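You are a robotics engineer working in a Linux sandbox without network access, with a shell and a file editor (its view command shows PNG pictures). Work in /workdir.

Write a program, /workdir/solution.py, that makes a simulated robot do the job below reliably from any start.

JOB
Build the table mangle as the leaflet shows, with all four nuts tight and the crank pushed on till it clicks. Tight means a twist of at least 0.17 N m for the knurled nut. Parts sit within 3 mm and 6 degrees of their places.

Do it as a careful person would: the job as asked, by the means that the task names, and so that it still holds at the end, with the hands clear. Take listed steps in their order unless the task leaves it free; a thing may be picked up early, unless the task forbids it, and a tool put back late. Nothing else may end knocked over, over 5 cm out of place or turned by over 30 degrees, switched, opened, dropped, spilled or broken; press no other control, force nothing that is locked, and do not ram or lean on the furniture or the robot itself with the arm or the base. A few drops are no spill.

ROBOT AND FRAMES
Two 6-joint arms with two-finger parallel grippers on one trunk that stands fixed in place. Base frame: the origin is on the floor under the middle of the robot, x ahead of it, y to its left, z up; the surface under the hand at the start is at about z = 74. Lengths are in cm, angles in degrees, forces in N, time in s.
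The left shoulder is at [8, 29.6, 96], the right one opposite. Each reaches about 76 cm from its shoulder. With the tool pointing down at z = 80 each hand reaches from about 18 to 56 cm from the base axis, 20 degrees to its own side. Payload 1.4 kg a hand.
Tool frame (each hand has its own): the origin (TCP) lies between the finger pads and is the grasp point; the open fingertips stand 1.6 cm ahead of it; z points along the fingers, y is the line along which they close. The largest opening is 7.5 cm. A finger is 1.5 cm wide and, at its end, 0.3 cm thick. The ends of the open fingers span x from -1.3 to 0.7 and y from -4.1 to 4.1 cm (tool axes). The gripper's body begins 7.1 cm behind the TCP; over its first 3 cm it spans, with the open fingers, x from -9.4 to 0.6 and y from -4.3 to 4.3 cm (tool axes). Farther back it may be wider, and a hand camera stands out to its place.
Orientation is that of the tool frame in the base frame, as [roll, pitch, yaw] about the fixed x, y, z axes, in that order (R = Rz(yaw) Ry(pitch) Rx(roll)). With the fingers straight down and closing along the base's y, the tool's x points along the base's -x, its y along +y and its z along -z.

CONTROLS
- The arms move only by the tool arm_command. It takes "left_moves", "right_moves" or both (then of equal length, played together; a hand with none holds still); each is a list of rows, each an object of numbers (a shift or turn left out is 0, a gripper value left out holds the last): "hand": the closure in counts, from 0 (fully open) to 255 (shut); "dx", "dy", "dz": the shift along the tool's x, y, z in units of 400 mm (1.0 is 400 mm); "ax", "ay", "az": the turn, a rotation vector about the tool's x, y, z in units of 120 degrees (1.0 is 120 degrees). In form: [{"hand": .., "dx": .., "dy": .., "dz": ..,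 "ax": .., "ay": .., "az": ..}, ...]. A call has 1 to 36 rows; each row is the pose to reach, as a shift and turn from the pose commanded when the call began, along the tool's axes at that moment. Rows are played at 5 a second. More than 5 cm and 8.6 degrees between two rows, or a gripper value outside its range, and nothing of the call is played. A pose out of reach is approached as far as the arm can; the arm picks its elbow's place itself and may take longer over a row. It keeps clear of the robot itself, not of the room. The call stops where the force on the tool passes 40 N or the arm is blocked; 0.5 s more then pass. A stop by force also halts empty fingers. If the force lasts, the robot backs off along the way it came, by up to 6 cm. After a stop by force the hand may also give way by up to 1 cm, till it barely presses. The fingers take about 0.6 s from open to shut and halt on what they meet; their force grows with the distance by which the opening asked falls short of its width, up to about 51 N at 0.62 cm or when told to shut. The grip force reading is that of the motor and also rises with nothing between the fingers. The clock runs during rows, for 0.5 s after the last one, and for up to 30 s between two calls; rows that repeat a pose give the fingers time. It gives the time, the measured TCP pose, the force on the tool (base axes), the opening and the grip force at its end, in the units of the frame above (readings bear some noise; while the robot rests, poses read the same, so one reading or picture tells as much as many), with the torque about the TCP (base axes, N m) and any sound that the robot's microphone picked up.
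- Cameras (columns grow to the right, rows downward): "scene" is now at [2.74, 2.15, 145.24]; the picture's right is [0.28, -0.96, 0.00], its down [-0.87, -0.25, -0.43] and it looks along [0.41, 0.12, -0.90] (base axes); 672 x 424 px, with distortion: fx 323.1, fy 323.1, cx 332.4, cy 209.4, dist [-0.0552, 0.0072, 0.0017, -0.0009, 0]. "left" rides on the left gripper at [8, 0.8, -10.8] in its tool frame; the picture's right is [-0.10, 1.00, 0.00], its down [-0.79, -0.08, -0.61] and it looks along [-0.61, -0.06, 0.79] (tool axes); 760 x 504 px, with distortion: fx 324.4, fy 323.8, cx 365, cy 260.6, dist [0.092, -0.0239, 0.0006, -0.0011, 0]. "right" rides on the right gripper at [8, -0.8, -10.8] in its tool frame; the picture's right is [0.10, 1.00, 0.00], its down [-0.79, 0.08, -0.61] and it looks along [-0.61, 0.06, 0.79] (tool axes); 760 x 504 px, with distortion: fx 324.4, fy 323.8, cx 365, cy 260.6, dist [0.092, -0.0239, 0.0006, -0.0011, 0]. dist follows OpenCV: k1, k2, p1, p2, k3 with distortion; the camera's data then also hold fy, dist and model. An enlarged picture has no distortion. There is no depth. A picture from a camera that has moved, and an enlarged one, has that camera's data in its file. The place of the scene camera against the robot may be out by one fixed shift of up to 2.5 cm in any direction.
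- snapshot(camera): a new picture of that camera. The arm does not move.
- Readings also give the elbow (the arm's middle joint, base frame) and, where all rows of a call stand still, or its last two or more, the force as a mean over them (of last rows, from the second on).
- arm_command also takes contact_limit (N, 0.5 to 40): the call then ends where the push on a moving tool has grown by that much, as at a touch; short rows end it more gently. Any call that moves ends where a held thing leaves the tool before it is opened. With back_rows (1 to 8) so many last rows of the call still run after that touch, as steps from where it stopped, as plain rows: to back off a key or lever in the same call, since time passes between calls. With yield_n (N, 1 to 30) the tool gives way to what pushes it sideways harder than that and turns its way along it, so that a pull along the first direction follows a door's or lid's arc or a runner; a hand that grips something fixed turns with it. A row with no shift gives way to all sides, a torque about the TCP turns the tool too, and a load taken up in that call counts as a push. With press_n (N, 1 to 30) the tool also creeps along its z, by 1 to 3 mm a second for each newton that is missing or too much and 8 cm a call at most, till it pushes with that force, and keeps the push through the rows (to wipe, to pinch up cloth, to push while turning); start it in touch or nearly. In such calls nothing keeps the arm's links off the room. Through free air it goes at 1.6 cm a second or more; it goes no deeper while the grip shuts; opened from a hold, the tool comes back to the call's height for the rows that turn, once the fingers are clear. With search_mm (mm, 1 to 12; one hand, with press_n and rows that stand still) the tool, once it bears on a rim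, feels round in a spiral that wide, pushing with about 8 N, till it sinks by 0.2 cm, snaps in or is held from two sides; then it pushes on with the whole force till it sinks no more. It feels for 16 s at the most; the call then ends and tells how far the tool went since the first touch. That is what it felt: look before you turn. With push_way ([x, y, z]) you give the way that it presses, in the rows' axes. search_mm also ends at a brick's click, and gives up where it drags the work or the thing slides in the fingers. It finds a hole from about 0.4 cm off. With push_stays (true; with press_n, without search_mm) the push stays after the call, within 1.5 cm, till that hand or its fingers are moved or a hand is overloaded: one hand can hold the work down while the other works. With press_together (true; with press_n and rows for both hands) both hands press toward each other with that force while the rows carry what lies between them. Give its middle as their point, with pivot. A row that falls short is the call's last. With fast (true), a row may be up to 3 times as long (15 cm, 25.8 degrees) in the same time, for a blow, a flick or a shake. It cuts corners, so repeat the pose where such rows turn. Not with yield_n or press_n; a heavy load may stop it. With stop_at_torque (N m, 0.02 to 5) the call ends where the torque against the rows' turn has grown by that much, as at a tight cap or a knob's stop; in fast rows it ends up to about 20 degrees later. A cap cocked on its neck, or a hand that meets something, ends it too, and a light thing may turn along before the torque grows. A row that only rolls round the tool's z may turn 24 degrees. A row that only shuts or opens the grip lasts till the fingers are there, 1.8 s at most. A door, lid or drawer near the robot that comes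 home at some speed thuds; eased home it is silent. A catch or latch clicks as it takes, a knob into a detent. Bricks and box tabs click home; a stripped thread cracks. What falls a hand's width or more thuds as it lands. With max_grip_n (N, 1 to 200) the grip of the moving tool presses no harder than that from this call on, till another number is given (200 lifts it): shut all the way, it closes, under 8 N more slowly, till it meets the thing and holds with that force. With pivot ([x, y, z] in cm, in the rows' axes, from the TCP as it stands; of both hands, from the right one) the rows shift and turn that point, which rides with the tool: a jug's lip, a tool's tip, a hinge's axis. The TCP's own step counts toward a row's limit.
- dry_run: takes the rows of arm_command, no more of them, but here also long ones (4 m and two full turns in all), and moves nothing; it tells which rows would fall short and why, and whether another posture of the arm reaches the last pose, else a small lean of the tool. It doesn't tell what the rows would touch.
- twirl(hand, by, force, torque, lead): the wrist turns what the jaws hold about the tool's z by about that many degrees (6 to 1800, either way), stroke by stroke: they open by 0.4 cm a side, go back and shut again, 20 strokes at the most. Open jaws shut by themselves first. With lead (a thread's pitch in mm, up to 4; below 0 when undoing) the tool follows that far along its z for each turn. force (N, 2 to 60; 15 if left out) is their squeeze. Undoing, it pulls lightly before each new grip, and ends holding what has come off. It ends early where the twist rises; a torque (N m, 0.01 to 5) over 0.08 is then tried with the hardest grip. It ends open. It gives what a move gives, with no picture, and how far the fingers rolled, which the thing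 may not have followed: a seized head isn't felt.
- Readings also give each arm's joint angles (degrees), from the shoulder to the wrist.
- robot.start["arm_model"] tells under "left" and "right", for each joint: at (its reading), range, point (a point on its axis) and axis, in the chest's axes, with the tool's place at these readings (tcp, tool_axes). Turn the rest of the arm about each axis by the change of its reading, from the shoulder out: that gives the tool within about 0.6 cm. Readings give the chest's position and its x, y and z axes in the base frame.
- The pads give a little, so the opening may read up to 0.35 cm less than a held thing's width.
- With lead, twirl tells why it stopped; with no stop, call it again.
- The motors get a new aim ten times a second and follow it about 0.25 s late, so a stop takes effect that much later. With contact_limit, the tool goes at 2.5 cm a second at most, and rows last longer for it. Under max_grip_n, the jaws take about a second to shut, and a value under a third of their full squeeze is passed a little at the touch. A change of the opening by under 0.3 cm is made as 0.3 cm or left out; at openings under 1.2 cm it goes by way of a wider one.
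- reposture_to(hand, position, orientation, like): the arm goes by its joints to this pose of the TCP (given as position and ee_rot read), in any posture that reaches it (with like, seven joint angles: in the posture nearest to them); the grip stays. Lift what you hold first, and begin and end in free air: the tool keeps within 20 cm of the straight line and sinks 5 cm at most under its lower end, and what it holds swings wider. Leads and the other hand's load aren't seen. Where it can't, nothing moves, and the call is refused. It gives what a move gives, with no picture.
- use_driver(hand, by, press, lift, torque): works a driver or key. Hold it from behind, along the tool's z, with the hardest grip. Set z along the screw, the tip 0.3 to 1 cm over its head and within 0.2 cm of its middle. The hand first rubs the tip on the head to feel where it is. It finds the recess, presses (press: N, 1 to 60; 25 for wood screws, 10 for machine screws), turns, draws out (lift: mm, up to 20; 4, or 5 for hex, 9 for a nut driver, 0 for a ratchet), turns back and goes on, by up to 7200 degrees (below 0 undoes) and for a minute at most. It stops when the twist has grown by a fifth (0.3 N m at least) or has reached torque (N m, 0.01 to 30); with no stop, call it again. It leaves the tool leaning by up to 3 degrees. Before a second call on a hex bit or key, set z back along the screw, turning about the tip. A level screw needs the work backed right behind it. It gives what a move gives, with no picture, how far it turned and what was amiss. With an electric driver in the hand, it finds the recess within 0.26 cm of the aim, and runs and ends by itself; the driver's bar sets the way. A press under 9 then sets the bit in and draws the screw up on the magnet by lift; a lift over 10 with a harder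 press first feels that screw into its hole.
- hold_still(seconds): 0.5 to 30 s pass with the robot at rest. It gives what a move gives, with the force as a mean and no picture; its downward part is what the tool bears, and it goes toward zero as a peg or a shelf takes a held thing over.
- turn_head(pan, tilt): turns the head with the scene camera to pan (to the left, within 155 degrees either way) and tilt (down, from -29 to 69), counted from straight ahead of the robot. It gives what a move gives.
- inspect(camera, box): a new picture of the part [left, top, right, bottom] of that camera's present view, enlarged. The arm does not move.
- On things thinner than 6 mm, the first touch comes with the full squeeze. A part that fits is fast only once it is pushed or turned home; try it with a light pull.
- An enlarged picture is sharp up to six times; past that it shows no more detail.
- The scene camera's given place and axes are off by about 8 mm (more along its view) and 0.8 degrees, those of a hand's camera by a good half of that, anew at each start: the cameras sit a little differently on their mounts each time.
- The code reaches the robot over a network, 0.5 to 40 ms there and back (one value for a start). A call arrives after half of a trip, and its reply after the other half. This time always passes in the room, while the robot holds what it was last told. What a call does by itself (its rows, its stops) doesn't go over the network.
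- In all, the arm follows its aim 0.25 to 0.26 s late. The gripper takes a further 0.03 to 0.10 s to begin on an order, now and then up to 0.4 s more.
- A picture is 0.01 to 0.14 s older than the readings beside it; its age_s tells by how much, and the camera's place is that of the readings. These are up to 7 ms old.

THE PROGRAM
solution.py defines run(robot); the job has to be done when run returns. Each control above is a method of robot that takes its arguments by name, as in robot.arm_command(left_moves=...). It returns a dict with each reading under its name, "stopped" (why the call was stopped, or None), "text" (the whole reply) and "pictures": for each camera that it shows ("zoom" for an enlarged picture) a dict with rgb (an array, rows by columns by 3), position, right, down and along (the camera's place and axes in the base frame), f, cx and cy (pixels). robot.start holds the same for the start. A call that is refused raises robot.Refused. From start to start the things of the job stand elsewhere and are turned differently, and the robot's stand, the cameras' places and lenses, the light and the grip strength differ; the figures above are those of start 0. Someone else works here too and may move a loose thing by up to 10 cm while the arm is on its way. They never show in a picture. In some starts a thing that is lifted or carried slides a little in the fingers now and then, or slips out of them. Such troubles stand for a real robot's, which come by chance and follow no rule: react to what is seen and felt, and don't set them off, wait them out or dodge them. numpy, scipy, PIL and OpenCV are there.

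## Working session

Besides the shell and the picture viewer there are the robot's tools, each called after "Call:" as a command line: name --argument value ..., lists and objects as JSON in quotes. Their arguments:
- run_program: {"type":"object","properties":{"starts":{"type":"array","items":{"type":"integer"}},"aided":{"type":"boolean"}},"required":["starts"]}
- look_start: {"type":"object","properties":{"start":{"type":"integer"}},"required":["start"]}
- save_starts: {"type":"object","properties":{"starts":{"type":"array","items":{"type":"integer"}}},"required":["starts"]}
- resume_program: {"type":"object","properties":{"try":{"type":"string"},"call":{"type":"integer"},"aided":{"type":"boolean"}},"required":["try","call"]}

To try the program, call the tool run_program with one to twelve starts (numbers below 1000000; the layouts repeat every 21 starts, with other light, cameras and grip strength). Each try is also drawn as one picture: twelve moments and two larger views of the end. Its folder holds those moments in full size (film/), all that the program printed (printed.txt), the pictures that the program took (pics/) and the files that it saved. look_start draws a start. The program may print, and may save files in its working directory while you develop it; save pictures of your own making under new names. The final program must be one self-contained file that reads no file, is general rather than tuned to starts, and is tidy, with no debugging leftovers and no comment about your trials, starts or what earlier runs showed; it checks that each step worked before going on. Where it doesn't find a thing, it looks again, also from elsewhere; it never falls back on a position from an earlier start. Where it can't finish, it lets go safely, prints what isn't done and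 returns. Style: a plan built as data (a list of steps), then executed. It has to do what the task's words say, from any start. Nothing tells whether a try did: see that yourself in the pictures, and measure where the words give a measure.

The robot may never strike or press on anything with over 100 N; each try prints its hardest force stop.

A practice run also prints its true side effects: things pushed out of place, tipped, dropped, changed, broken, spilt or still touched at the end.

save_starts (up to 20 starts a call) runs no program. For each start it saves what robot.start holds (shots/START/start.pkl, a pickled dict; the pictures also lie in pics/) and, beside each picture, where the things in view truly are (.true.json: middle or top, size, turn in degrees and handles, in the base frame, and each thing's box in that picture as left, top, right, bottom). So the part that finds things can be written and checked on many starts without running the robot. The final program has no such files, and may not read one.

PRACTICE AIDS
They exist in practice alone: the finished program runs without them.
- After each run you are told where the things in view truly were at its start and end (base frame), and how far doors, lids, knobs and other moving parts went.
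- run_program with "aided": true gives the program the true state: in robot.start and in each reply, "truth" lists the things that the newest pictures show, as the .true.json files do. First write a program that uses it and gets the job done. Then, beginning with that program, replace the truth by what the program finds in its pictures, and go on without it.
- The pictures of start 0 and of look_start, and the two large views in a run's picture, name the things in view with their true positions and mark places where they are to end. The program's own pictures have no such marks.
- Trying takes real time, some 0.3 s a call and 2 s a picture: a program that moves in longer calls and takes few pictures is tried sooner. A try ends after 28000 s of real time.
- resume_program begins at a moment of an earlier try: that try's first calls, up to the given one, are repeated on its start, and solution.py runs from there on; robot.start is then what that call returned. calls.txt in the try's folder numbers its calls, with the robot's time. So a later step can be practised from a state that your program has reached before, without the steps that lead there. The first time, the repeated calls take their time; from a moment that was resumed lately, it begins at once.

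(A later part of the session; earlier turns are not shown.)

View /workdir/pics/scenes0.png

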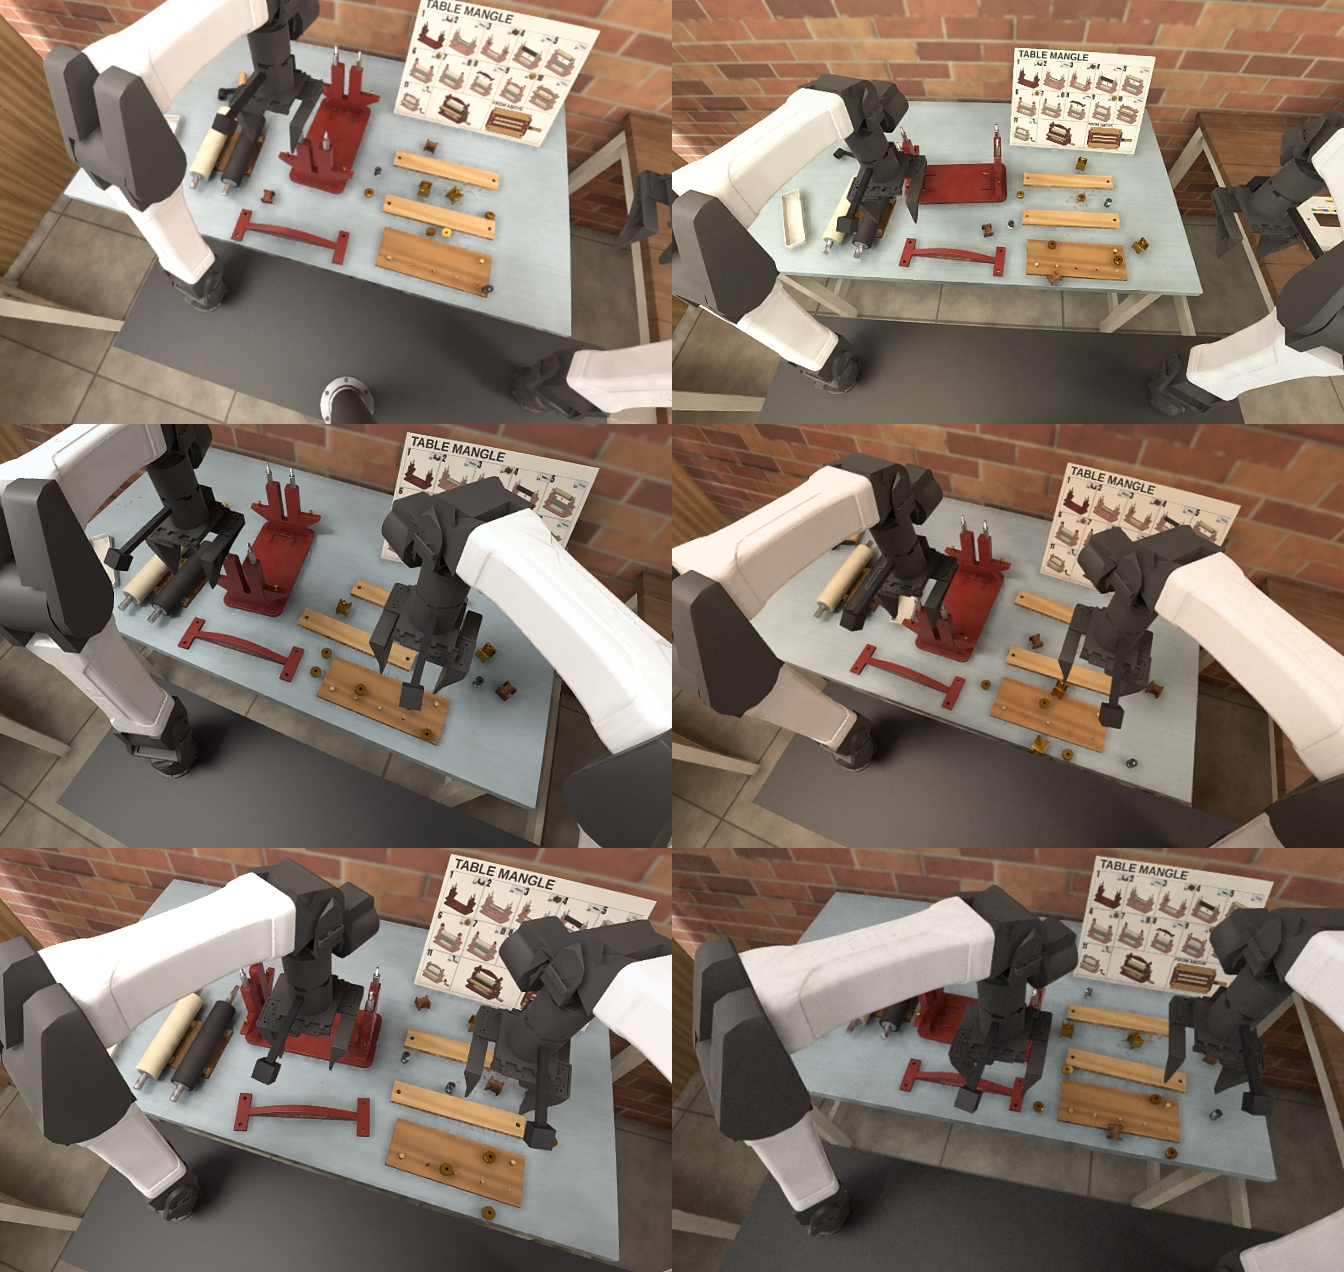

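View /workdir/pics/scenes6.png

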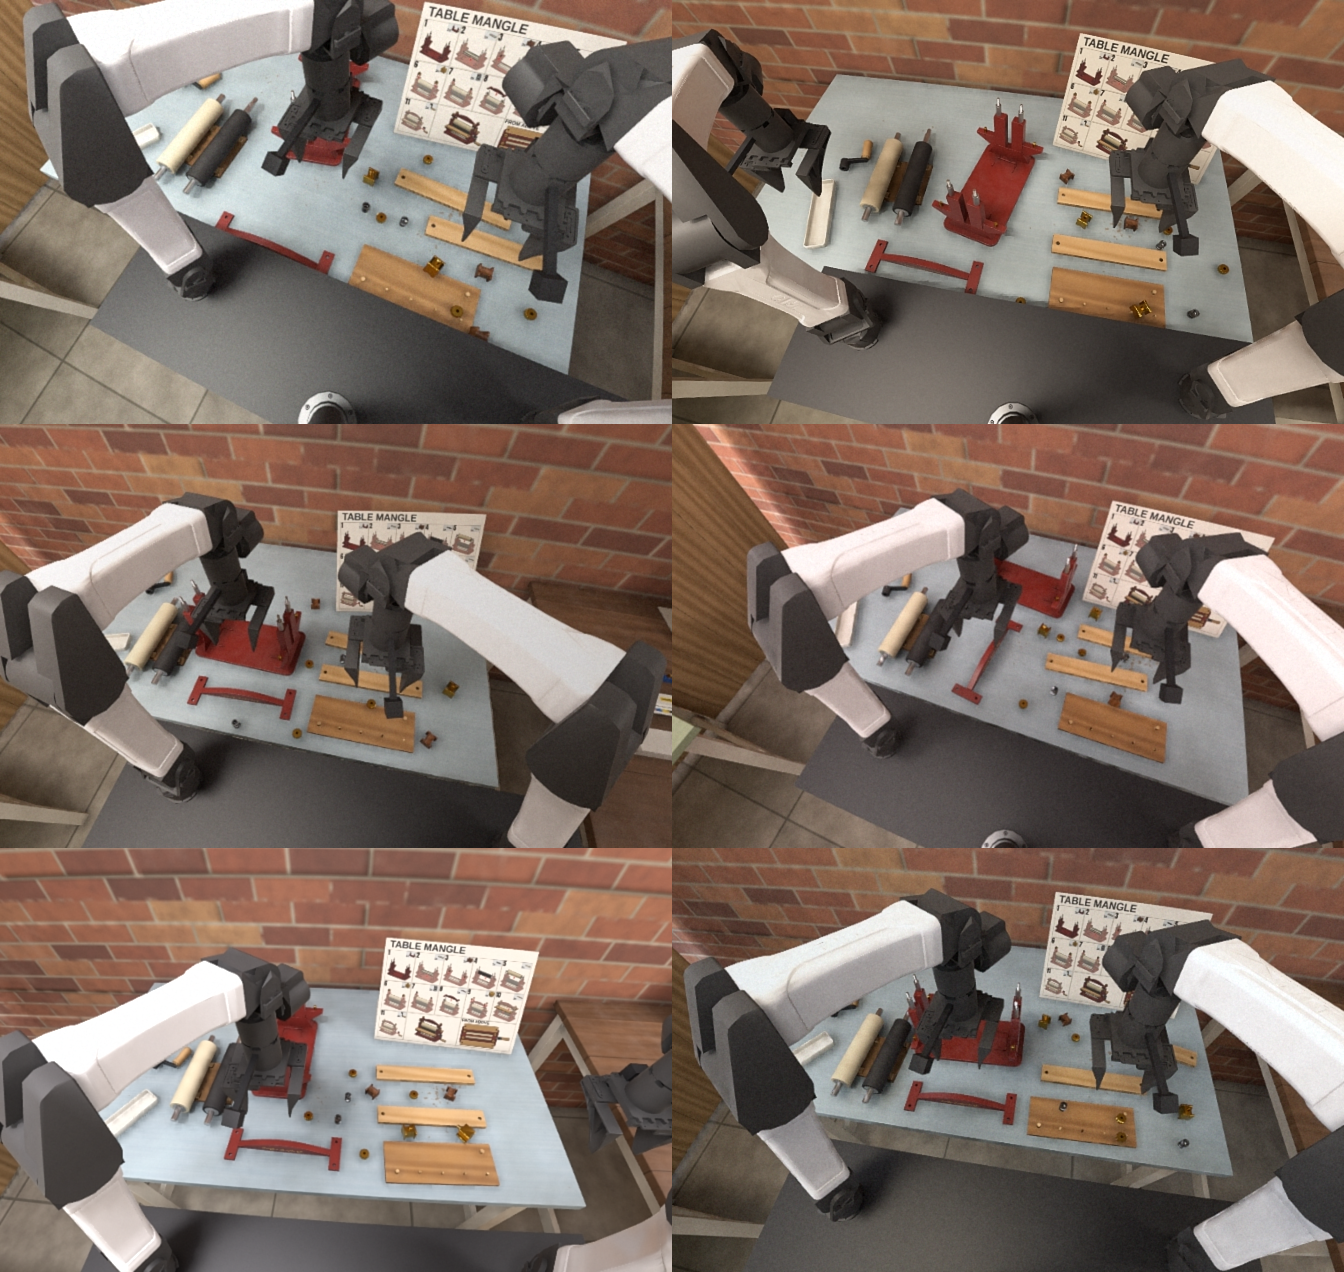

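View /workdir/pics/scenes12.png

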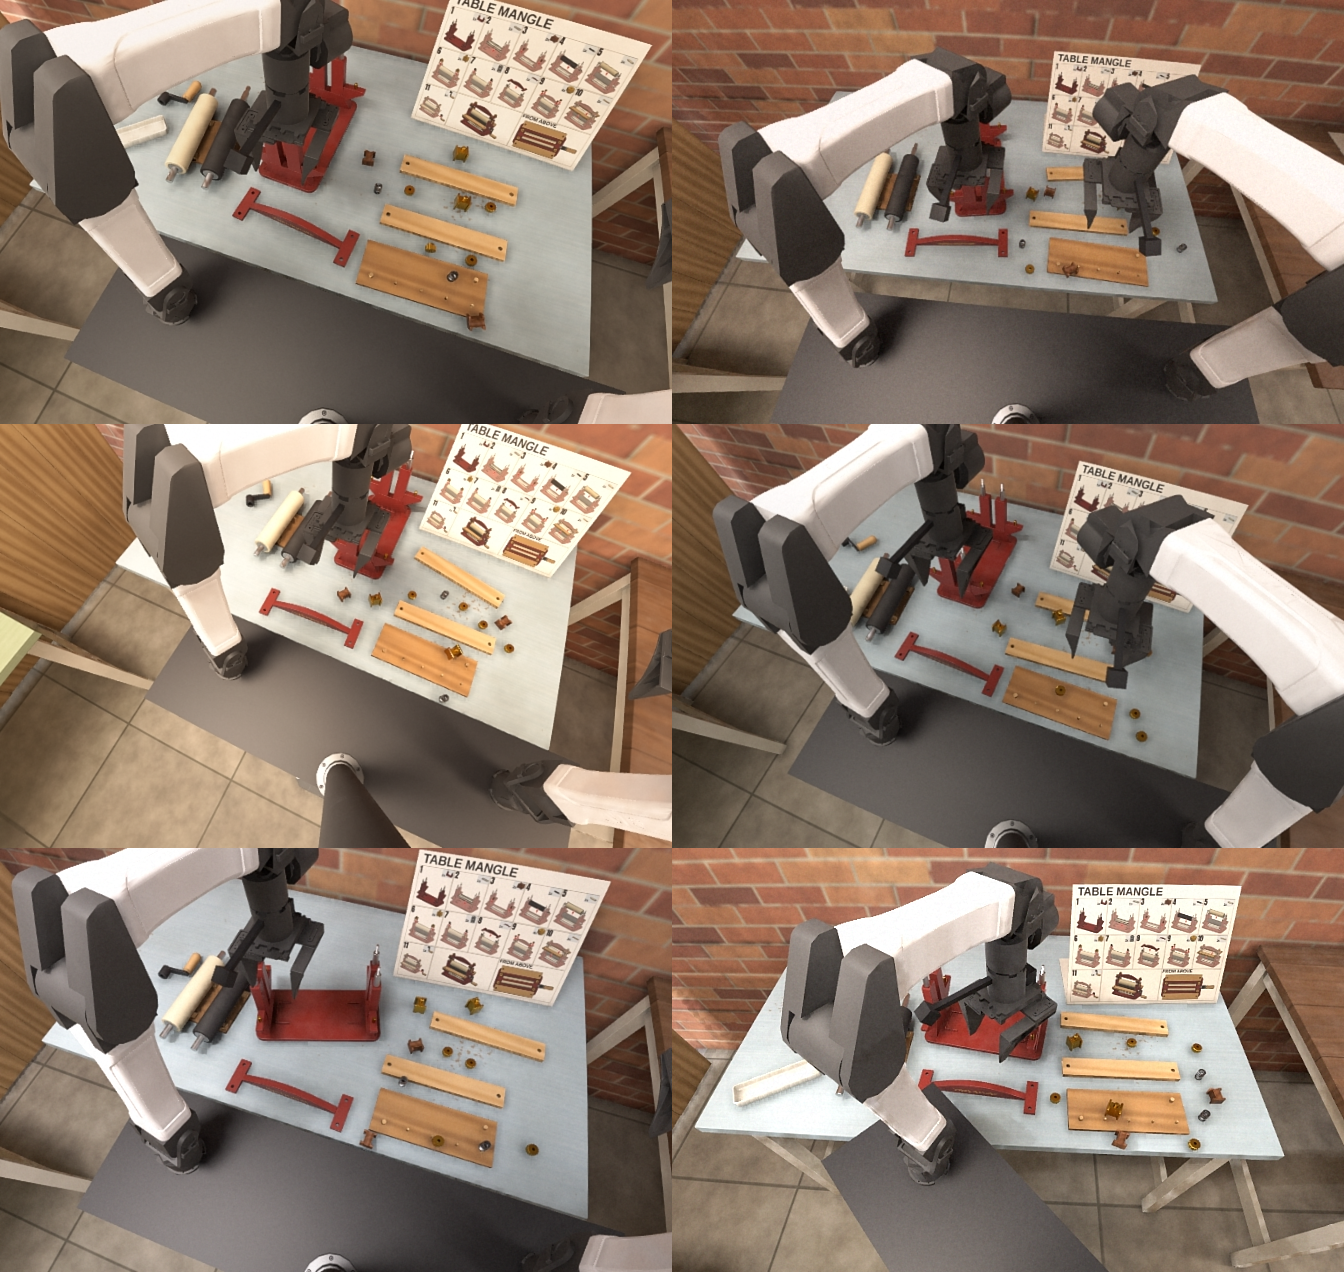

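View /workdir/pics/scenes18.png

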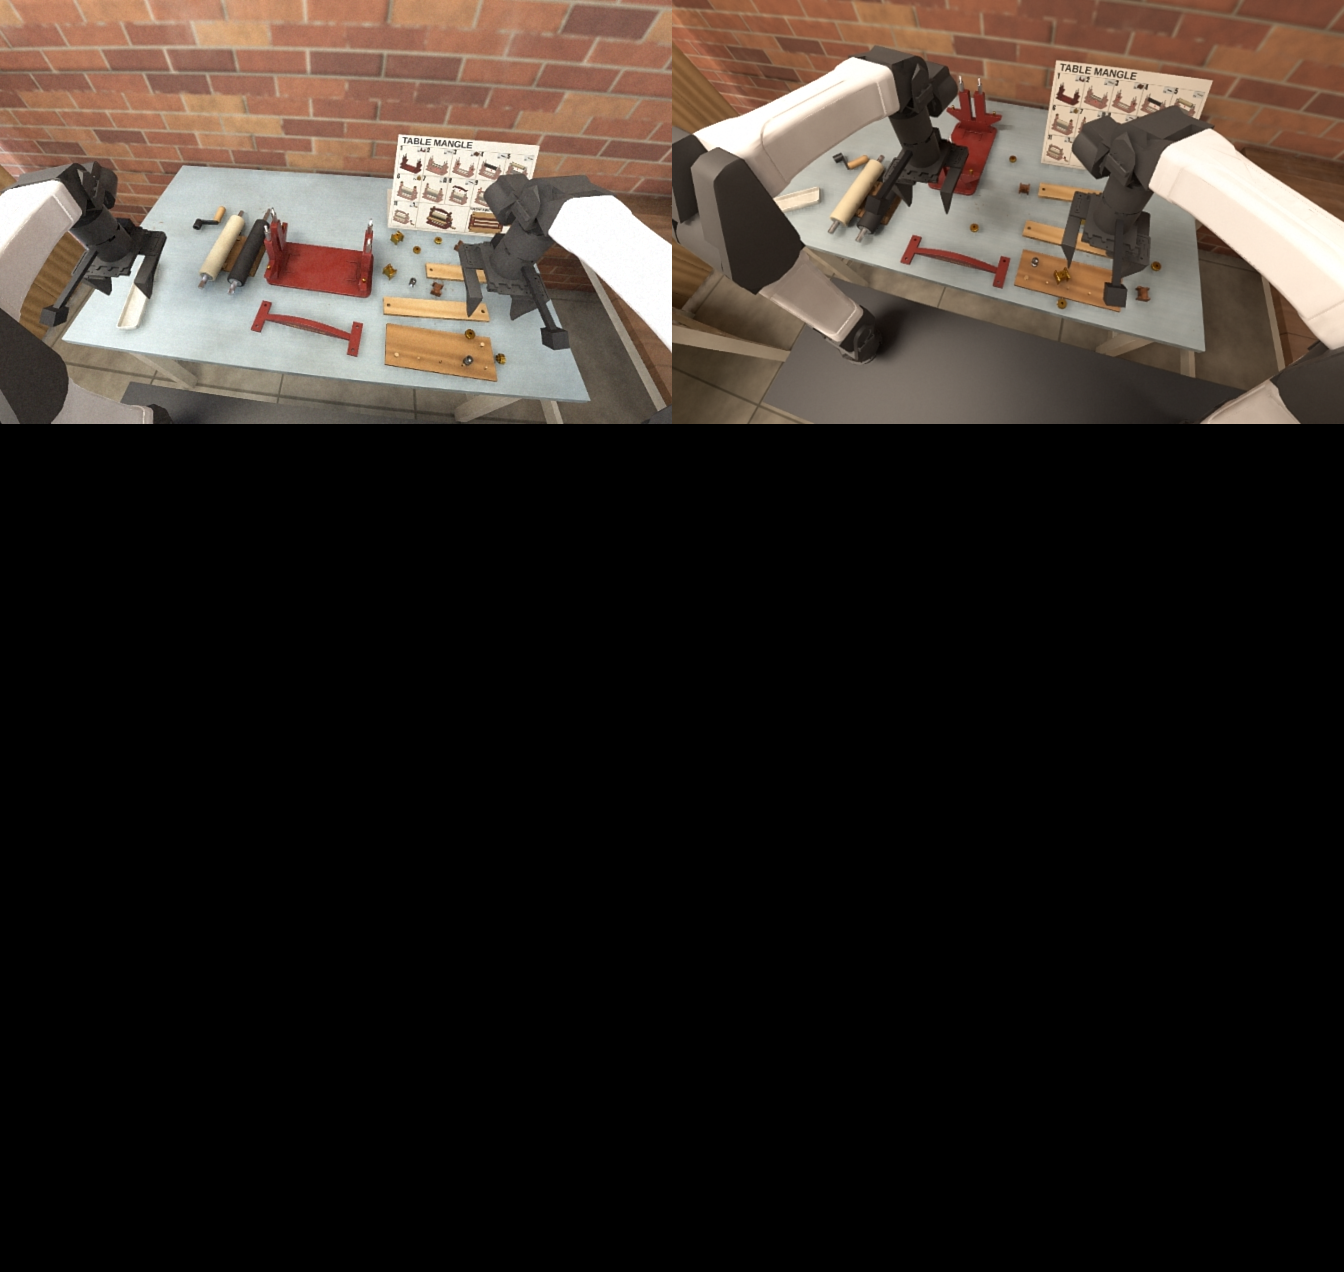

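```bash
cd /workdir; cat > solution.py <<'EOF'
import numpy as np
from PIL import Image
def run(robot):
    import inspect
    print([m for m in dir(robot) if not m.startswith('_')])
    r=robot.turn_head(pan=-12,tilt=45)
    # leaflet spans approx x 276..400, y 120..225
    W=Image.new('RGB',(1344,1272))
    k=0
    for y in (125,155,185):
        for x in (275,335):
            r=robot.inspect(camera="scene", box=[x,y,x+66,y+42])
            z=r['pictures']['zoom']
            print(z['rgb'].shape,z['f'])
            W.paste(Image.fromarray(z['rgb']),((k%2)*672,(k//2)*424)); k+=1
    W.save('leaf.png')
EOF
tail -c 6000 runs/002_start0/printed.txt | head -c 200; grep -o "\['[a-z_', ]*twirl[a-z_', ]*\]" runs/002_start0/printed.txt
```

```text
 5.2, 75.3], 'size': [1.8, 1.8, 2.6], 'yaw': -57.0, 'tilt': 0, 'foot_top_z': [74.0, 76.6]}, {'name': 'feed board', 'centre': [39.5, -12.0, 74.6], 'size': [27.6, 4.8, 1.2], 'yaw': -90.0, 'tilt': 0, 'fo
```

Call:
run_program --starts '[0]'

```text
start 0: the program ran to its end; ended at 2 s after 7 calls; force stops 0; side effects: none; picture: runs/003_start0/film.png
truly, at the start (base frame, cm): mangle frame middle [53.8, 19.4, 84.7], turned 178.0 degrees; drip pan middle [40.2, 64.6, 75.0], turned 13.0 degrees; drive roller middle [45.3, 40.9, 77.4], turned 93.0 degrees; top roller middle [43.4, 49.5, 77.4], turned -87.0 degrees; wooden bearing middle [59.6, -6.9, 75.1], turned 80.0 degrees; brass bearing middle [46.0, -14.9, 76.1], turned -130.0 degrees; coil spring middle [47.6, 5.2, 75.3], turned -57.0 degrees; feed board middle [39.5, -12.0, 74.6], turned -90.0 degrees; wooden bearing middle [33.0, 30.3, 75.1], turned -175.0 degrees; brass bearing middle [45.7, -7.4, 76.1], turned -3.0 degrees; coil spring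 middle [24.3, -24.9, 76.2], turned -39.0 degrees; feed board middle [53.5, -12.0, 74.6], turned -90.0 degrees; top rail middle [24.8, 21.6, 75.9], turned 92.0 degrees; knurled nut middle [41.0, 6.1, 74.8], turned 132.0 degrees; knurled nut middle [34.9, -10.6, 75.1], turned 97.0 degrees; knurled nut middle [42.9, -24.3, 75.0], turned 77.0 degrees
truly, at the end (base frame, cm): mangle frame middle [53.8, 19.4, 84.7], turned 178.0 degrees; drip pan middle [40.2, 64.6, 75.0], turned 13.0 degrees; drive roller middle [45.3, 40.9, 77.4], turned 93.0 degrees; top roller middle [43.4, 49.5, 77.4], turned -87.0 degrees; wooden bearing middle [59.6, -6.9, 75.1], turned 80.0 degrees; brass bearing middle [46.0, -14.9, 76.1], turned -130.0 degrees; coil spring middle [47.6, 5.2, 75.3], turned -57.0 degrees; feed board middle [39.5, -12.0, 74.6], turned -90.0 degrees; wooden bearing middle [33.0, 30.3, 75.1], turned -175.0 degrees; brass bearing middle [45.7, -7.4, 76.1], turned -3.0 degrees; coil spring middle [24.3, -24.9, 76.2], turned -39.0 degrees; feed board middle [53.5, -12.0, 74.6], turned -90.0 degrees; top rail middle [24.8, 21.6, 75.9], turned 92.0 degrees; knurled nut middle [41.0, 6.1, 74.8], turned 132.0 degrees; knurled nut middle [34.9, -10.6, 75.1], turned 97.0 degrees; knurled nut middle [42.9, -24.3, 75.0], turned 77.0 degrees
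['Refused', 'start']
(422, 672, 3) 3212.5
(422, 672, 3) 3199.1
(422, 672, 3) 3232.6
(422, 672, 3) 3225.9
(422, 672, 3) 3239.4
(422, 672, 3) 3239.4
```

View /workdir/runs/003_start0/leaf.png

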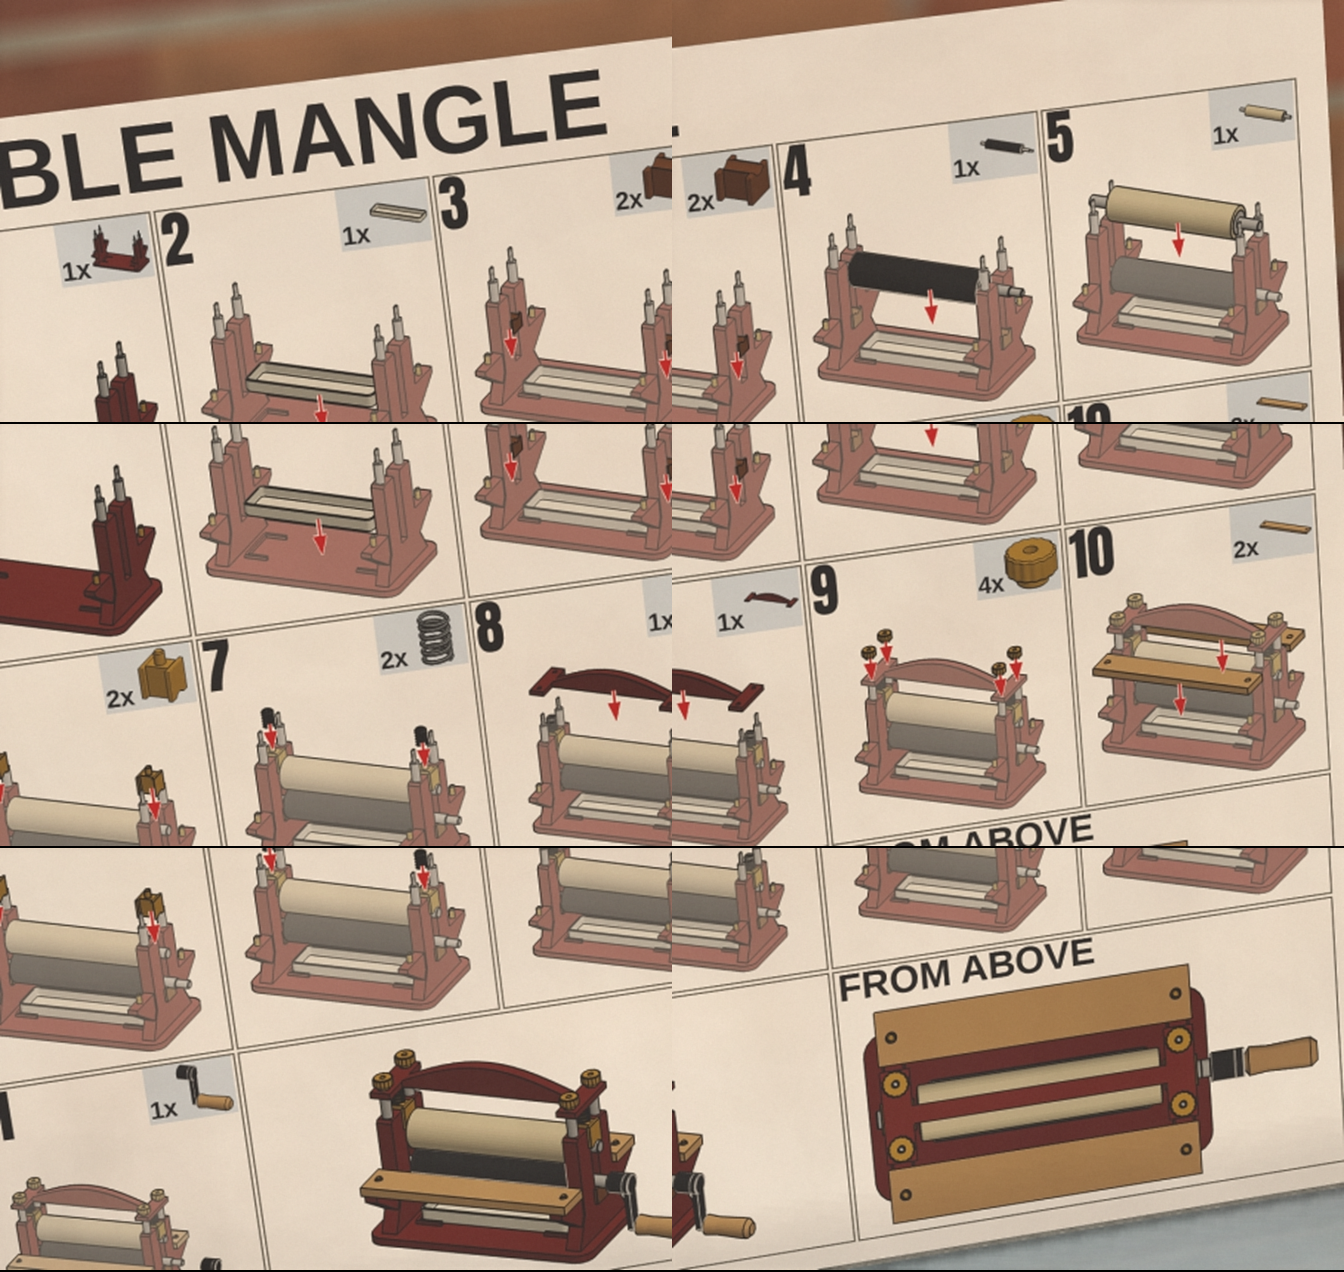

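```bash
cd /workdir; mkdir -p dev; cat > dev/k0.py <<'EOF'
import pickle,numpy as np
from scipy.spatial.transform import Rotation as Ro
np.set_printoptions(precision=3,suppress=True,linewidth=150)
for s in (0,1,7,17):
    st=pickle.load(open(f'shots/{s}/start.pkl','rb'))
    for side in('left','right'):
        m=st['arm_model'][side]
        P=np.array(m['point']);A=np.array(m['axis']);q=np.array(m['at']);tcp=np.array(m['tcp']);R=np.array(m['tool_axes']).T
        for j in range(7):
            if j==2: continue
            r=Ro.from_rotvec(-np.radians(q[j])*A[j]/np.linalg.norm(A[j])).as_matrix()
            P[j+1:]=(P[j+1:]-P[j])@r.T+P[j];A[j+1:]=A[j+1:]@r.T;tcp=r@(tcp-P[j])+P[j];R=r@R
        if s==0: print(side);print(np.c_[P,A]);print(R)
        print(s,side,tcp,P[4],P[5],P[6])
    for c,p in st['pictures'].items():
        print(c,{k:(v.shape if k=='rgb' else v) for k,v in p.items() if k not in('right','down','along')})
        if c!='scene':
            R=Ro.from_euler('xyz',st[c+'_ee_rot'],degrees=True).as_matrix()
            print('   in tool',R.T@(p['position']-np.array(st[c+'_position'])),R.T@p['right'],R.T@p['down'],R.T@p['along'])
print([k for k in st['arm_model']], st.keys())
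EOF
python3 dev/k0.py; pip list 2>/dev/null; free -g; lscpu | grep -E "Model name|Flags" | cut -c1-300; which gcc cc g++
```

```text
left
[[ 6.    30.    -4.09   0.     0.    -1.   ]
 [ 7.995 30.001  0.     0.     1.     0.   ]
 [ 7.995 30.001  0.     0.     0.     0.   ]
 [ 7.999 30.001 26.402  0.     1.     0.   ]
 [ 1.998 29.996 50.9    0.     1.     0.   ]
 [-1.958 30.002 58.309 -1.     0.    -0.   ]
 [ 1.992 26.48  58.308 -0.     1.    -0.   ]]
[[ 1. -0.  0.]
 [-0.  0. -1.]
 [ 0.  1.  0.]]
0 left [ 6.4   13.376 58.311] [ 1.998 29.996 50.9  ] [-1.958 30.002 58.309] [ 1.992 26.48  58.308]
right
[[  6.    -30.     -4.09    0.      0.      1.   ]
 [  7.997 -29.998   0.     -0.      1.      0.   ]
 [  7.997 -29.998   0.      0.      0.      0.   ]
 [  8.    -29.998  26.403  -0.      1.      0.   ]
 [  2.004 -29.999  50.903  -0.      1.      0.   ]
 [ -1.948 -29.997  58.299   1.      0.      0.   ]
 [  2.008 -26.462  58.304  -0.      1.     -0.   ]]
[[ 1.  0. -0.]
 [ 0. -0.  1.]
 [ 0. -1. -0.]]
0 right [  6.402 -13.367  58.302] [  2.004 -29.999  50.903] [ -1.948 -29.997  58.299] [  2.008 -26.462  58.304]
scene {'position': array([  2.74,   2.15, 145.24]), 'f': 323.1, 'cx': 332.4, 'cy': 209.4, 'fy': 323.1, 'dist': array([-0.055,  0.007,  0.002, -0.001,  0.   ]), 'model': 'radial', 'age_s': 0.116, 'rgb': (424, 672, 3)}
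right {'position': array([ 21.51, -41.28, 110.78]), 'f': 324.4, 'cx': 365.0, 'cy': 260.6, 'fy': 323.8, 'dist': array([ 0.092, -0.024,  0.001, -0.001,  0.   ]), 'model': 'radial', 'age_s': 0.126, 'rgb': (504, 760, 3)}
   in tool [  7.976  -0.783 -10.781] [ 0.097  0.995 -0.   ] [-0.788  0.076 -0.611] [-0.608  0.059  0.792]
left {'position': array([ 23.88,  24.16, 112.93]), 'f': 324.4, 'cx': 365.0, 'cy': 260.6, 'fy': 323.8, 'dist': array([ 0.092, -0.024,  0.001, -0.001,  0.   ]), 'model': 'radial', 'age_s': 0.109, 'rgb': (504, 760, 3)}
   in tool [  7.967   0.687 -10.677] [-0.099  0.995 -0.001] [-0.788 -0.078 -0.611] [-0.608 -0.06   0.792]
1 left [ 6.394 13.373 58.301] [ 1.995 30.005 50.904] [-1.955 30.004 58.302] [ 2.001 26.472 58.301]
1 right [  6.386 -13.375  58.305] [  1.991 -29.996  50.896] [ -1.962 -30.001  58.302] [  1.988 -26.477  58.308]
scene {'position': array([  4.34,   0.51, 146.36]), 'f': 308.0, 'cx': 332.4, 'cy': 209.4, 'fy': 307.9, 'dist': array([-0.055,  0.007,  0.002, -0.001,  0.   ]), 'model': 'radial', 'age_s': 0.021, 'rgb': (424, 672, 3)}
right {'position': array([ 20.18, -43.89, 110.52]), 'f': 324.4, 'cx': 365.0, 'cy': 260.6, 'fy': 323.8, 'dist': array([ 0.092, -0.024,  0.001, -0.001,  0.   ]), 'model': 'radial', 'age_s': 0.034, 'rgb': (504, 760, 3)}
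   in tool [  7.99   -0.747 -10.787] [ 0.098  0.995 -0.001] [-0.786  0.077 -0.613] [-0.61   0.061  0.79 ]
left {'position': array([ 24.59,  23.22, 110.7 ]), 'f': 324.4, 'cx': 365.0, 'cy': 260.6, 'fy': 323.8, 'dist': array([ 0.092, -0.024,  0.001, -0.001,  0.   ]), 'model': 'radial', 'age_s': 0.044, 'rgb': (504, 760, 3)}
   in tool [  7.973   0.85  -10.737] [-0.097  0.995 -0.001] [-0.787 -0.077 -0.613] [-0.61  -0.059  0.79 ]
7 left [ 6.395 13.369 58.298] [ 1.994 29.997 50.897] [-1.957 29.999 58.294] [ 1.993 26.466 58.299]
7 right [  6.397 -13.363  58.291] [  2.003 -29.994  50.895] [ -1.953 -29.997  58.291] [  1.998 -26.463  58.299]
scene {'position': array([  3.56,   1.51, 145.77]), 'f': 316.0, 'cx': 332.4, 'cy': 209.4, 'fy': 315.9, 'dist': array([-0.055,  0.007,  0.002, -0.001,  0.   ]), 'model': 'radial', 'age_s': 0.041, 'rgb': (424, 672, 3)}
right {'position': array([ 21.67, -16.2 , 110.73]), 'f': 324.4, 'cx': 365.0, 'cy': 260.6, 'fy': 323.8, 'dist': array([ 0.092, -0.024,  0.001, -0.001,  0.   ]), 'model': 'radial', 'age_s': 0.032, 'rgb': (504, 760, 3)}
   in tool [  7.96   -0.822 -10.763] [0.099 0.995 0.002] [-0.786  0.079 -0.613] [-0.61   0.059  0.79 ]
left {'position': array([ 18.19,  46.35, 110.62]), 'f': 324.4, 'cx': 365.0, 'cy': 260.6, 'fy': 323.8, 'dist': array([ 0.092, -0.024,  0.001, -0.001,  0.   ]), 'model': 'radial', 'age_s': 0.048, 'rgb': (504, 760, 3)}
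   in tool [  7.937   0.74  -10.719] [-0.097  0.995  0.002] [-0.786 -0.076 -0.614] [-0.61  -0.061  0.79 ]
17 left [ 6.399 13.361 58.299] [ 1.998 29.993 50.904] [-1.947 29.997 58.299] [ 1.995 26.463 58.305]
17 right [  6.409 -13.373  58.294] [  2.011 -29.993  50.895] [ -1.932 -29.997  58.292] [  2.009 -26.473  58.299]
scene {'position': array([  1.61,   6.96, 146.74]), 'f': 365.7, 'cx': 332.4, 'cy': 209.4, 'fy': 365.6, 'dist': array([-0.055,  0.007,  0.002, -0.001,  0.   ]), 'model': 'radial', 'age_s': 0.038, 'rgb': (424, 672, 3)}
right {'position': array([ 23.6 , -35.46, 110.43]), 'f': 324.4, 'cx': 365.0, 'cy': 260.6, 'fy': 323.8, 'dist': array([ 0.092, -0.024,  0.001, -0.001,  0.   ]), 'model': 'radial', 'age_s': 0.028, 'rgb': (504, 760, 3)}
   in tool [  7.984  -0.763 -10.793] [ 0.1    0.995 -0.002] [-0.787  0.078 -0.612] [-0.609  0.062  0.791]
left {'position': array([ 16.25,  36.22, 110.56]), 'f': 324.4, 'cx': 365.0, 'cy': 260.6, 'fy': 323.8, 'dist': array([ 0.092, -0.024,  0.001, -0.001,  0.   ]), 'model': 'radial', 'age_s': 0.031, 'rgb': (504, 760, 3)}
   in tool [  8.022   0.857 -10.722] [-0.096  0.995 -0.   ] [-0.788 -0.076 -0.611] [-0.608 -0.058  0.792]
['left', 'right'] dict_keys(['stopped', 'text', 't', 'left_position', 'left_ee_rot', 'left_wrist_force', 'left_torque', 'left_width', 'left_finger_force', 'left_joint angles', 'left_elbow', 'right_position', 'right_ee_rot', 'right_wrist_force', 'right_torque', 'right_width', 'right_finger_force', 'right_joint angles', 'right_elbow', 'chest position', 'chest axes', 'head pan, tilt', 'pictures', 'arm_model'])
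               total        used        free      shared  buff/cache   available
Mem:               3           0           3           0           0           3
Swap:              0           0           0bash: lscpu: command not found
which: no gcc in (/usr/local/sbin:/usr/local/bin:/usr/sbin:/usr/bin:/sbin:/bin)
which: no cc in (/usr/local/sbin:/usr/local/bin:/usr/sbin:/usr/bin:/sbin:/bin)
which: no g++ in (/usr/local/sbin:/usr/local/bin:/usr/sbin:/usr/bin:/sbin:/bin)
```

```bash
cd /workdir; cat > dev/lib0.py <<'EOF'
import math, pickle, time
import numpy as np
from scipy.spatial.transform import Rotation as Ro
np.set_printoptions(precision=2,suppress=True,linewidth=160)
def rot(v): return Ro.from_rotvec(np.asarray(v,float)).as_matrix()
def rvec(R): return Ro.from_matrix(R).as_rotvec()
def Rx(d): return rot([math.radians(d),0,0])
def Ry(d): return rot([0,math.radians(d),0])
def Rz(d): return rot([0,0,math.radians(d)])
def pose(R=None,p=(0,0,0)):
    T=np.eye(4)
    if R is not None: T[:3,:3]=R
    T[:3,3]=p
    return T
def inv(T): return pose(T[:3,:3].T,-T[:3,:3].T@T[:3,3])
DOWN=np.diag([-1.,1,-1])
def down(yaw=0,tilt=0,side=0): return Rz(yaw)@Ry(-tilt)@Rx(side)@DOWN
LIM=np.array([[-148,173],[-88,118],[2,175],[-88,88],[2,178],[-118,118]],float)
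SG={'left':1,'right':-1}
def chain(side):
    s=SG[side]
    P=np.array([[6,30*s,96],[8,30*s,96],[8,30*s,122.4],[2,30*s,146.9],[2,30*s,154.3],[2,30*s,154.3]],float)
    A=np.array([[0,0,-s],[0,1,0],[0,1,0],[0,1,0],[-s,0,0],[0,1,0]],float)
    return P,A,pose(np.array([[1,0,0],[0,0,-s],[0,s,0]],float),[6.4,13.37*s,154.3])
def fk(side,q,full=False):
    P,A,T0=chain(side); T=np.eye(4); out=[]
    for p,a,d in zip(P,A,q):
        out.append((T[:3,:3]@p+T[:3,3],T[:3,:3]@a))
        r=rot(a*math.radians(d)); T=T@pose(r,p-r@p)
    return (T@T0,out) if full else T@T0
def wrap(a): return (a+180)%360-180
def ik(side,T):
    s=SG[side]; R=T[:3,:3]
    W=T[:3,3]-16.63*R[:,2]-4.4*R[:,0]-[6,30*s,96]
    az=math.atan2(W[1],W[0]); e=np.array([math.cos(az),math.sin(az),0]); n=np.array([-e[1],e[0],0])
    u=np.array([R[:,2]@e,R[2,2]]); nu=np.hypot(*u); u=u/max(nu,1e-9)
    q5=math.degrees(math.atan2(nu,-s*(R[:,2]@n)))
    w=np.array([W@e-2,W[2]])-7.4*u; d=np.hypot(*w); L1,L2=26.4,math.hypot(24.5,6)
    c=(d*d-L1*L1-L2*L2)/(2*L1*L2); b=math.acos(np.clip(c,-1,1))
    q2=math.degrees(math.atan2(w[0],w[1])-math.atan2(L2*math.sin(b),L1+L2*math.cos(b)))
    q3=math.degrees(b+math.atan2(6,24.5))
    q4=wrap(math.degrees(math.atan2(u[0],u[1]))-q2-q3)
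    q=np.array([-s*math.degrees(az),q2,q3,q4,q5,0])
    M=fk(side,q)[:3,:3].T@R
    q[5]=-s*math.degrees(math.atan2(M[1,0],M[0,0]))
    m=min((q-LIM[:,0]).min(),(LIM[:,1]-q).min(),(L1+L2-d)*5)
    return q,m
CAM={s:pose(np.array([[-0.098*g,0.995,0],[-0.787,-0.077*g,-0.612],[-0.609,-0.06*g,0.791]]).T,[8,0.78*g,-10.77]) for s,g in SG.items()}
for s in CAM: CAM[s][:3,:3]=Ro.from_matrix(CAM[s][:3,:3]).as_matrix()
def meas(r,side): return pose(Ro.from_euler('xyz',r[side+'_ee_rot'],degrees=True).as_matrix(),r[side+'_position'])
def joints(r,side): return np.delete(np.array(r[side+'_joint angles']),2)
class Arm:
    def __init__(s,robot,side):
        s.robot=robot;s.side=side;s.r=robot.start;s.C=meas(s.r,side)
    @property
    def T(s): return meas(s.r,s.side)
    def play(s,Ts,hand=None,**kw):
        while Ts:
            rows=[];Ci=inv(s.C)
            n=0
            for T in Ts[:36]:
                D=Ci@T;v=np.degrees(rvec(D[:3,:3]))/120;p=D[:3,3]/40
                if np.linalg.norm(v)>1.0 or np.abs(p).max()>1: break
                row=dict(dx=p[0],dy=p[1],dz=p[2],ax=v[0],ay=v[1],az=v[2]);row={k:float(x) for k,x in row.items()}
                if hand is not None: row['hand']=hand
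                rows.append(row);n+=1
            s.r=s.robot.arm_command(**{s.side+'_moves':rows},**kw)
            if s.r['stopped']:
                print('STOP',s.r['stopped']);s.C=s.T;return s.r
            s.C=Ts[n-1];Ts=Ts[n:]
        return s.r
    def line(s,T,step=3,ang=7,A=None):
        A=s.C if A is None else A
        v=rvec(A[:3,:3].T@T[:3,:3]);d=T[:3,3]-A[:3,3]
        n=max(1,math.ceil(max(np.linalg.norm(d)/step,np.degrees(np.linalg.norm(v))/ang)))
        return [pose(A[:3,:3]@rot(v*k/n),A[:3,3]+d*k/n) for k in range(1,n+1)]
    def go(s,T,step=3,hand=None,**kw): return s.play(s.line(T,step),hand=hand,**kw)
    def goj(s,T,hand=None):
        q0=ik(s.side,s.C)[0];q1,m=ik(s.side,T)
        if m<0: print('unreach',q1,m)
        n=1
        while True:
            Ts=[fk(s.side,q0+(q1-q0)*k/n) for k in range(n+1)];Ts[0]=s.C
            if all(np.linalg.norm(a[:3,3]-b[:3,3])<4 and np.degrees(np.linalg.norm(rvec(a[:3,:3].T@b[:3,:3])))<8 for a,b in zip(Ts,Ts[1:])):break
            n+=1
        return s.play(Ts[1:],hand=hand)
    def err(s):
        T=s.T;return np.r_[T[:3,3]-s.C[:3,3],np.degrees(rvec(T[:3,:3]@s.C[:3,:3].T))]
EOF
cat > dev/t1.py <<'EOF'
from lib0 import *
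st=pickle.load(open('../shots/0/start.pkl','rb'))
for side in SG:
    T=meas(st,side);print(joints(st,side),ik(side,T));print(fk(side,joints(st,side))-T)
# radial reach with tool down
for z in (75,80,86,92,97,102,108):
  for yaw in (0,60,90,110):
    ok=[r for r in np.arange(0,70,.5) if ik('left',pose(down(yaw),[6+r,30,z]))[1]>2]
    print(z,yaw,ok[0] if ok else None,ok[-1] if ok else None,end=' | ')
  print()
for tilt in (10,20,30,45,60):
  for z in (75,86,97,105):
    ok=[r for r in np.arange(0,80,.5) if ik('left',pose(down(0,tilt),[6+r,30,z]))[1]>2]
    print('tilt',tilt,z,ok[0],ok[-1],end=' | ')
  print()
EOF
cd dev; python3 t1.py
```

```text
[12.2  8.7 85.4 85.5 89.7 12. ] (array([12.19,  8.71, 85.33, 85.58, 89.67, 11.99]), np.float64(2.421152381380125))
[[ 0.    0.    0.    0.01]
 [-0.    0.    0.    0.  ]
 [-0.    0.    0.   -0.03]
 [ 0.    0.    0.    0.  ]]
[-20.6   5.7  94.1  80.1  90.4 -20.4] (array([-20.62,   5.74,  94.08,  80.14,  90.41, -20.42]), np.float64(7.864441864029118))
[[-0.    0.    0.    0.01]
 [ 0.   -0.   -0.    0.01]
 [-0.   -0.    0.    0.01]
 [ 0.    0.    0.    0.  ]]
75 0 6.5 48.5 | 75 60 8.0 50.5 | 75 90 10.0 52.5 | 75 110 12.0 54.0 | 
80 0 2.5 48.0 | 80 60 3.5 50.0 | 80 90 5.5 52.0 | 80 110 7.0 53.5 | 
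86 0 0.0 46.5 | 86 60 0.0 48.5 | 86 90 0.0 51.0 | 86 110 0.0 52.5 | 
92 0 1.5 43.5 | 92 60 2.5 45.5 | 92 90 4.0 47.5 | 92 110 5.5 49.0 | 
97 0 6.5 38.5 | 97 60 8.0 40.5 | 97 90 10.0 42.5 | 97 110 11.5 44.0 | 
102 0 17.0 28.0 | 102 60 19.0 30.0 | 102 90 21.0 32.0 | 102 110 22.5 33.5 | 
108 0 None None | 108 60 None None | 108 90 None None | 108 110 None None | 
tilt 10 75 11.0 52.5 | tilt 10 86 0.0 50.5 | tilt 10 97 5.5 45.5 | tilt 10 105 17.0 34.0 | 
tilt 20 75 15.0 57.0 | tilt 20 86 2.0 55.0 | tilt 20 97 5.0 50.5 | tilt 20 105 11.5 44.5 | 
tilt 30 75 19.5 61.0 | tilt 30 86 6.5 59.5 | tilt 30 97 5.0 55.0 | tilt 30 105 9.0 50.0 | 
tilt 45 75 25.5 67.0 | tilt 45 86 13.5 66.0 | tilt 45 97 9.0 62.5 | tilt 45 105 9.0 58.0 | 
tilt 60 75 33.5 71.5 | tilt 60 86 28.0 71.5 | tilt 60 97 15.0 68.5 | tilt 60 105 12.5 65.0 | 
```

```bash
cd /workdir; cat > solution.py <<'EOF'
import sys,os; sys.path.insert(0,'/workdir/dev')
from lib0 import *
def run(robot):
    print(os.getcwd())
    t0=time.time()
    L=Arm(robot,'left');R=Arm(robot,'right')
    for A,s in ((L,1),(R,-1)):
        r=A.goj(pose(down(100*s),np.array([6,30*s,99])+Rz(100*s)@[20,0,0]))
        print(A.err(),list(r['pictures']),time.time()-t0)
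    print(r['text'])
    r=robot.turn_head(pan=20,tilt=58)
    r=robot.snapshot(camera='scene')
    p=r['pictures']['scene']
    print(time.time()-t0)
    for t in r['truth']:
        if t['name'] in('mangle frame',):
            b=t['box'];print(t)
            r=robot.inspect(camera='scene',box=[b[0]-10,b[1]-10,b[2]+10,b[3]+10])
            print(r['pictures']['zoom']['rgb'].shape)
    # look at the frame with the left camera
    for yaw,tilt,pos in ((0,0,(28,33,100)),(0,15,(36,22,101)),(0,15,(36,44,101)),(-70,0,(36,52,100)),(70,0,(36,14,100))):
        L.goj(pose(down(yaw,tilt),pos));print(L.err(),time.time()-t0)
        r=robot.inspect(camera='left',box=[190,60,570,312])
        print(time.time()-t0)
    C=L.C.copy()
    for ax in range(3):
        for k in list(range(1,7))+list(range(5,-7,-1))+list(range(-5,1)):
            T=C.copy();T[ax,3]+=0.15*k
            L.play([T]);print(ax,k,L.T[:3,3]-C[:3,3],L.err()[3:],L.r['left_wrist_force'],L.r['left_joint angles'])
    print(time.time()-t0)
EOF
```

```text
(no output)
```

Call:
run_program --starts '[8]' --aided true

```text
start 8: the program crashed; ended at 10 s after 5 calls; force stops 0; side effects: none; picture: runs/004_start8/film.png
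truly, at the start (base frame, cm): mangle frame middle [45.2, 33.2, 84.7], turned -92.0 degrees; drip pan middle [35.7, 79.3, 75.0], turned -73.0 degrees; drive roller middle [42.4, 53.1, 77.4], turned 90.0 degrees; top roller middle [41.0, 61.8, 77.4], turned -90.0 degrees; wooden bearing middle [63.8, 18.1, 75.1], turned -170.0 degrees; brass bearing middle [41.4, -24.0, 76.1], turned 152.0 degrees; coil spring middle [45.2, 5.8, 75.3], turned 93.0 degrees; feed board middle [40.3, -2.7, 74.6], turned -90.0 degrees; wooden bearing middle [27.1, -18.4, 75.1], turned -32.0 degrees; brass bearing middle [59.1, -0.9, 76.1], turned -85.0 degrees; coil spring middle [21.8, 28.4, 75.3], turned -90.0 degrees; feed board middle [50.8, -2.1, 74.6], turned -95.0 degrees; top rail middle [29.1, 29.9, 75.9], turned -87.0 degrees; knurled nut middle [55.0, -6.9, 74.8], turned 68.0 degrees; knurled nut middle [41.8, 14.7, 74.8], turned -166.0 degrees; knurled nut middle [22.5, 13.1, 74.8], turned 1.0 degrees
truly, at the end (base frame, cm): mangle frame middle [45.2, 33.2, 84.7], turned -92.0 degrees; drip pan middle [35.7, 79.3, 75.0], turned -73.0 degrees; drive roller middle [42.4, 53.1, 77.4], turned 90.0 degrees; top roller middle [41.0, 61.8, 77.4], turned -90.0 degrees; wooden bearing middle [63.8, 18.1, 75.1], turned -170.0 degrees; brass bearing middle [41.4, -24.0, 76.1], turned 152.0 degrees; coil spring middle [45.2, 5.8, 75.3], turned 93.0 degrees; feed board middle [40.3, -2.7, 74.6], turned -90.0 degrees; wooden bearing middle [27.1, -18.4, 75.1], turned -32.0 degrees; brass bearing middle [59.1, -0.9, 76.1], turned -85.0 degrees; coil spring middle [21.8, 28.4, 75.3], turned -90.0 degrees; feed board middle [50.8, -2.1, 74.6], turned -95.0 degrees; top rail middle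 [29.1, 29.9, 75.9], turned -87.0 degrees; knurled nut middle [55.0, -6.9, 74.8], turned 68.0 degrees; knurled nut middle [41.8, 14.7, 74.8], turned -166.0 degrees; knurled nut middle [22.5, 13.1, 74.8], turned 1.0 degrees
/workdir/runs/004_start8
[ 0.03  0.06 -0.01 -0.23  0.16 -0.  ] [] 2.1292529106140137
[ 0.09 -0.01 -0.04  0.08 -0.12  0.1 ] [] 6.077039957046509
t: 8.9
left_position: [2.56, 49.73, 98.99]
left_ee_rot: [179.8, -0.3, -80.0]
left_wrist_force: [0.3, 1.1, 0.4]
left_torque: [0.01, -0.01, 0.04]
left_width: 7.49
left_finger_force: 0.1
left_joint angles: [-99.9, -5.8, 0.0, 107.9, 78.2, 90.2, 0.1]
left_elbow: [6.1, 29.31, 122.31]
right_position: [2.62, -49.71, 98.96]
right_ee_rot: [179.9, -0.1, 80.1]
right_wrist_force: [0.1, -1.3, 1.4]
right_torque: [-0.02, 0.0, -0.08]
right_width: 7.49
right_finger_force: 0.0
right_joint angles: [-99.9, -6.1, 0.0, 108.1, 78.0, 89.9, 0.0]
right_elbow: [6.1, -29.2, 122.3]
right joints allow a turn about the tool's z of: [120.0, -120.0]
chest position: [-0.0, -0.0, 95.99]
chest axes: [[1.0, 0.0, 0.0], [0.0, 1.0, 0.0], [0.0, 0.0, 1.0]]
head pan, tilt: [11.0, 54.7]
7.322321176528931
Traceback (most recent call last):
  File "solution.py", line 17, in run
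    b=t['box'];print(t)
      ~^^^^^^^
KeyError: 'box'
```

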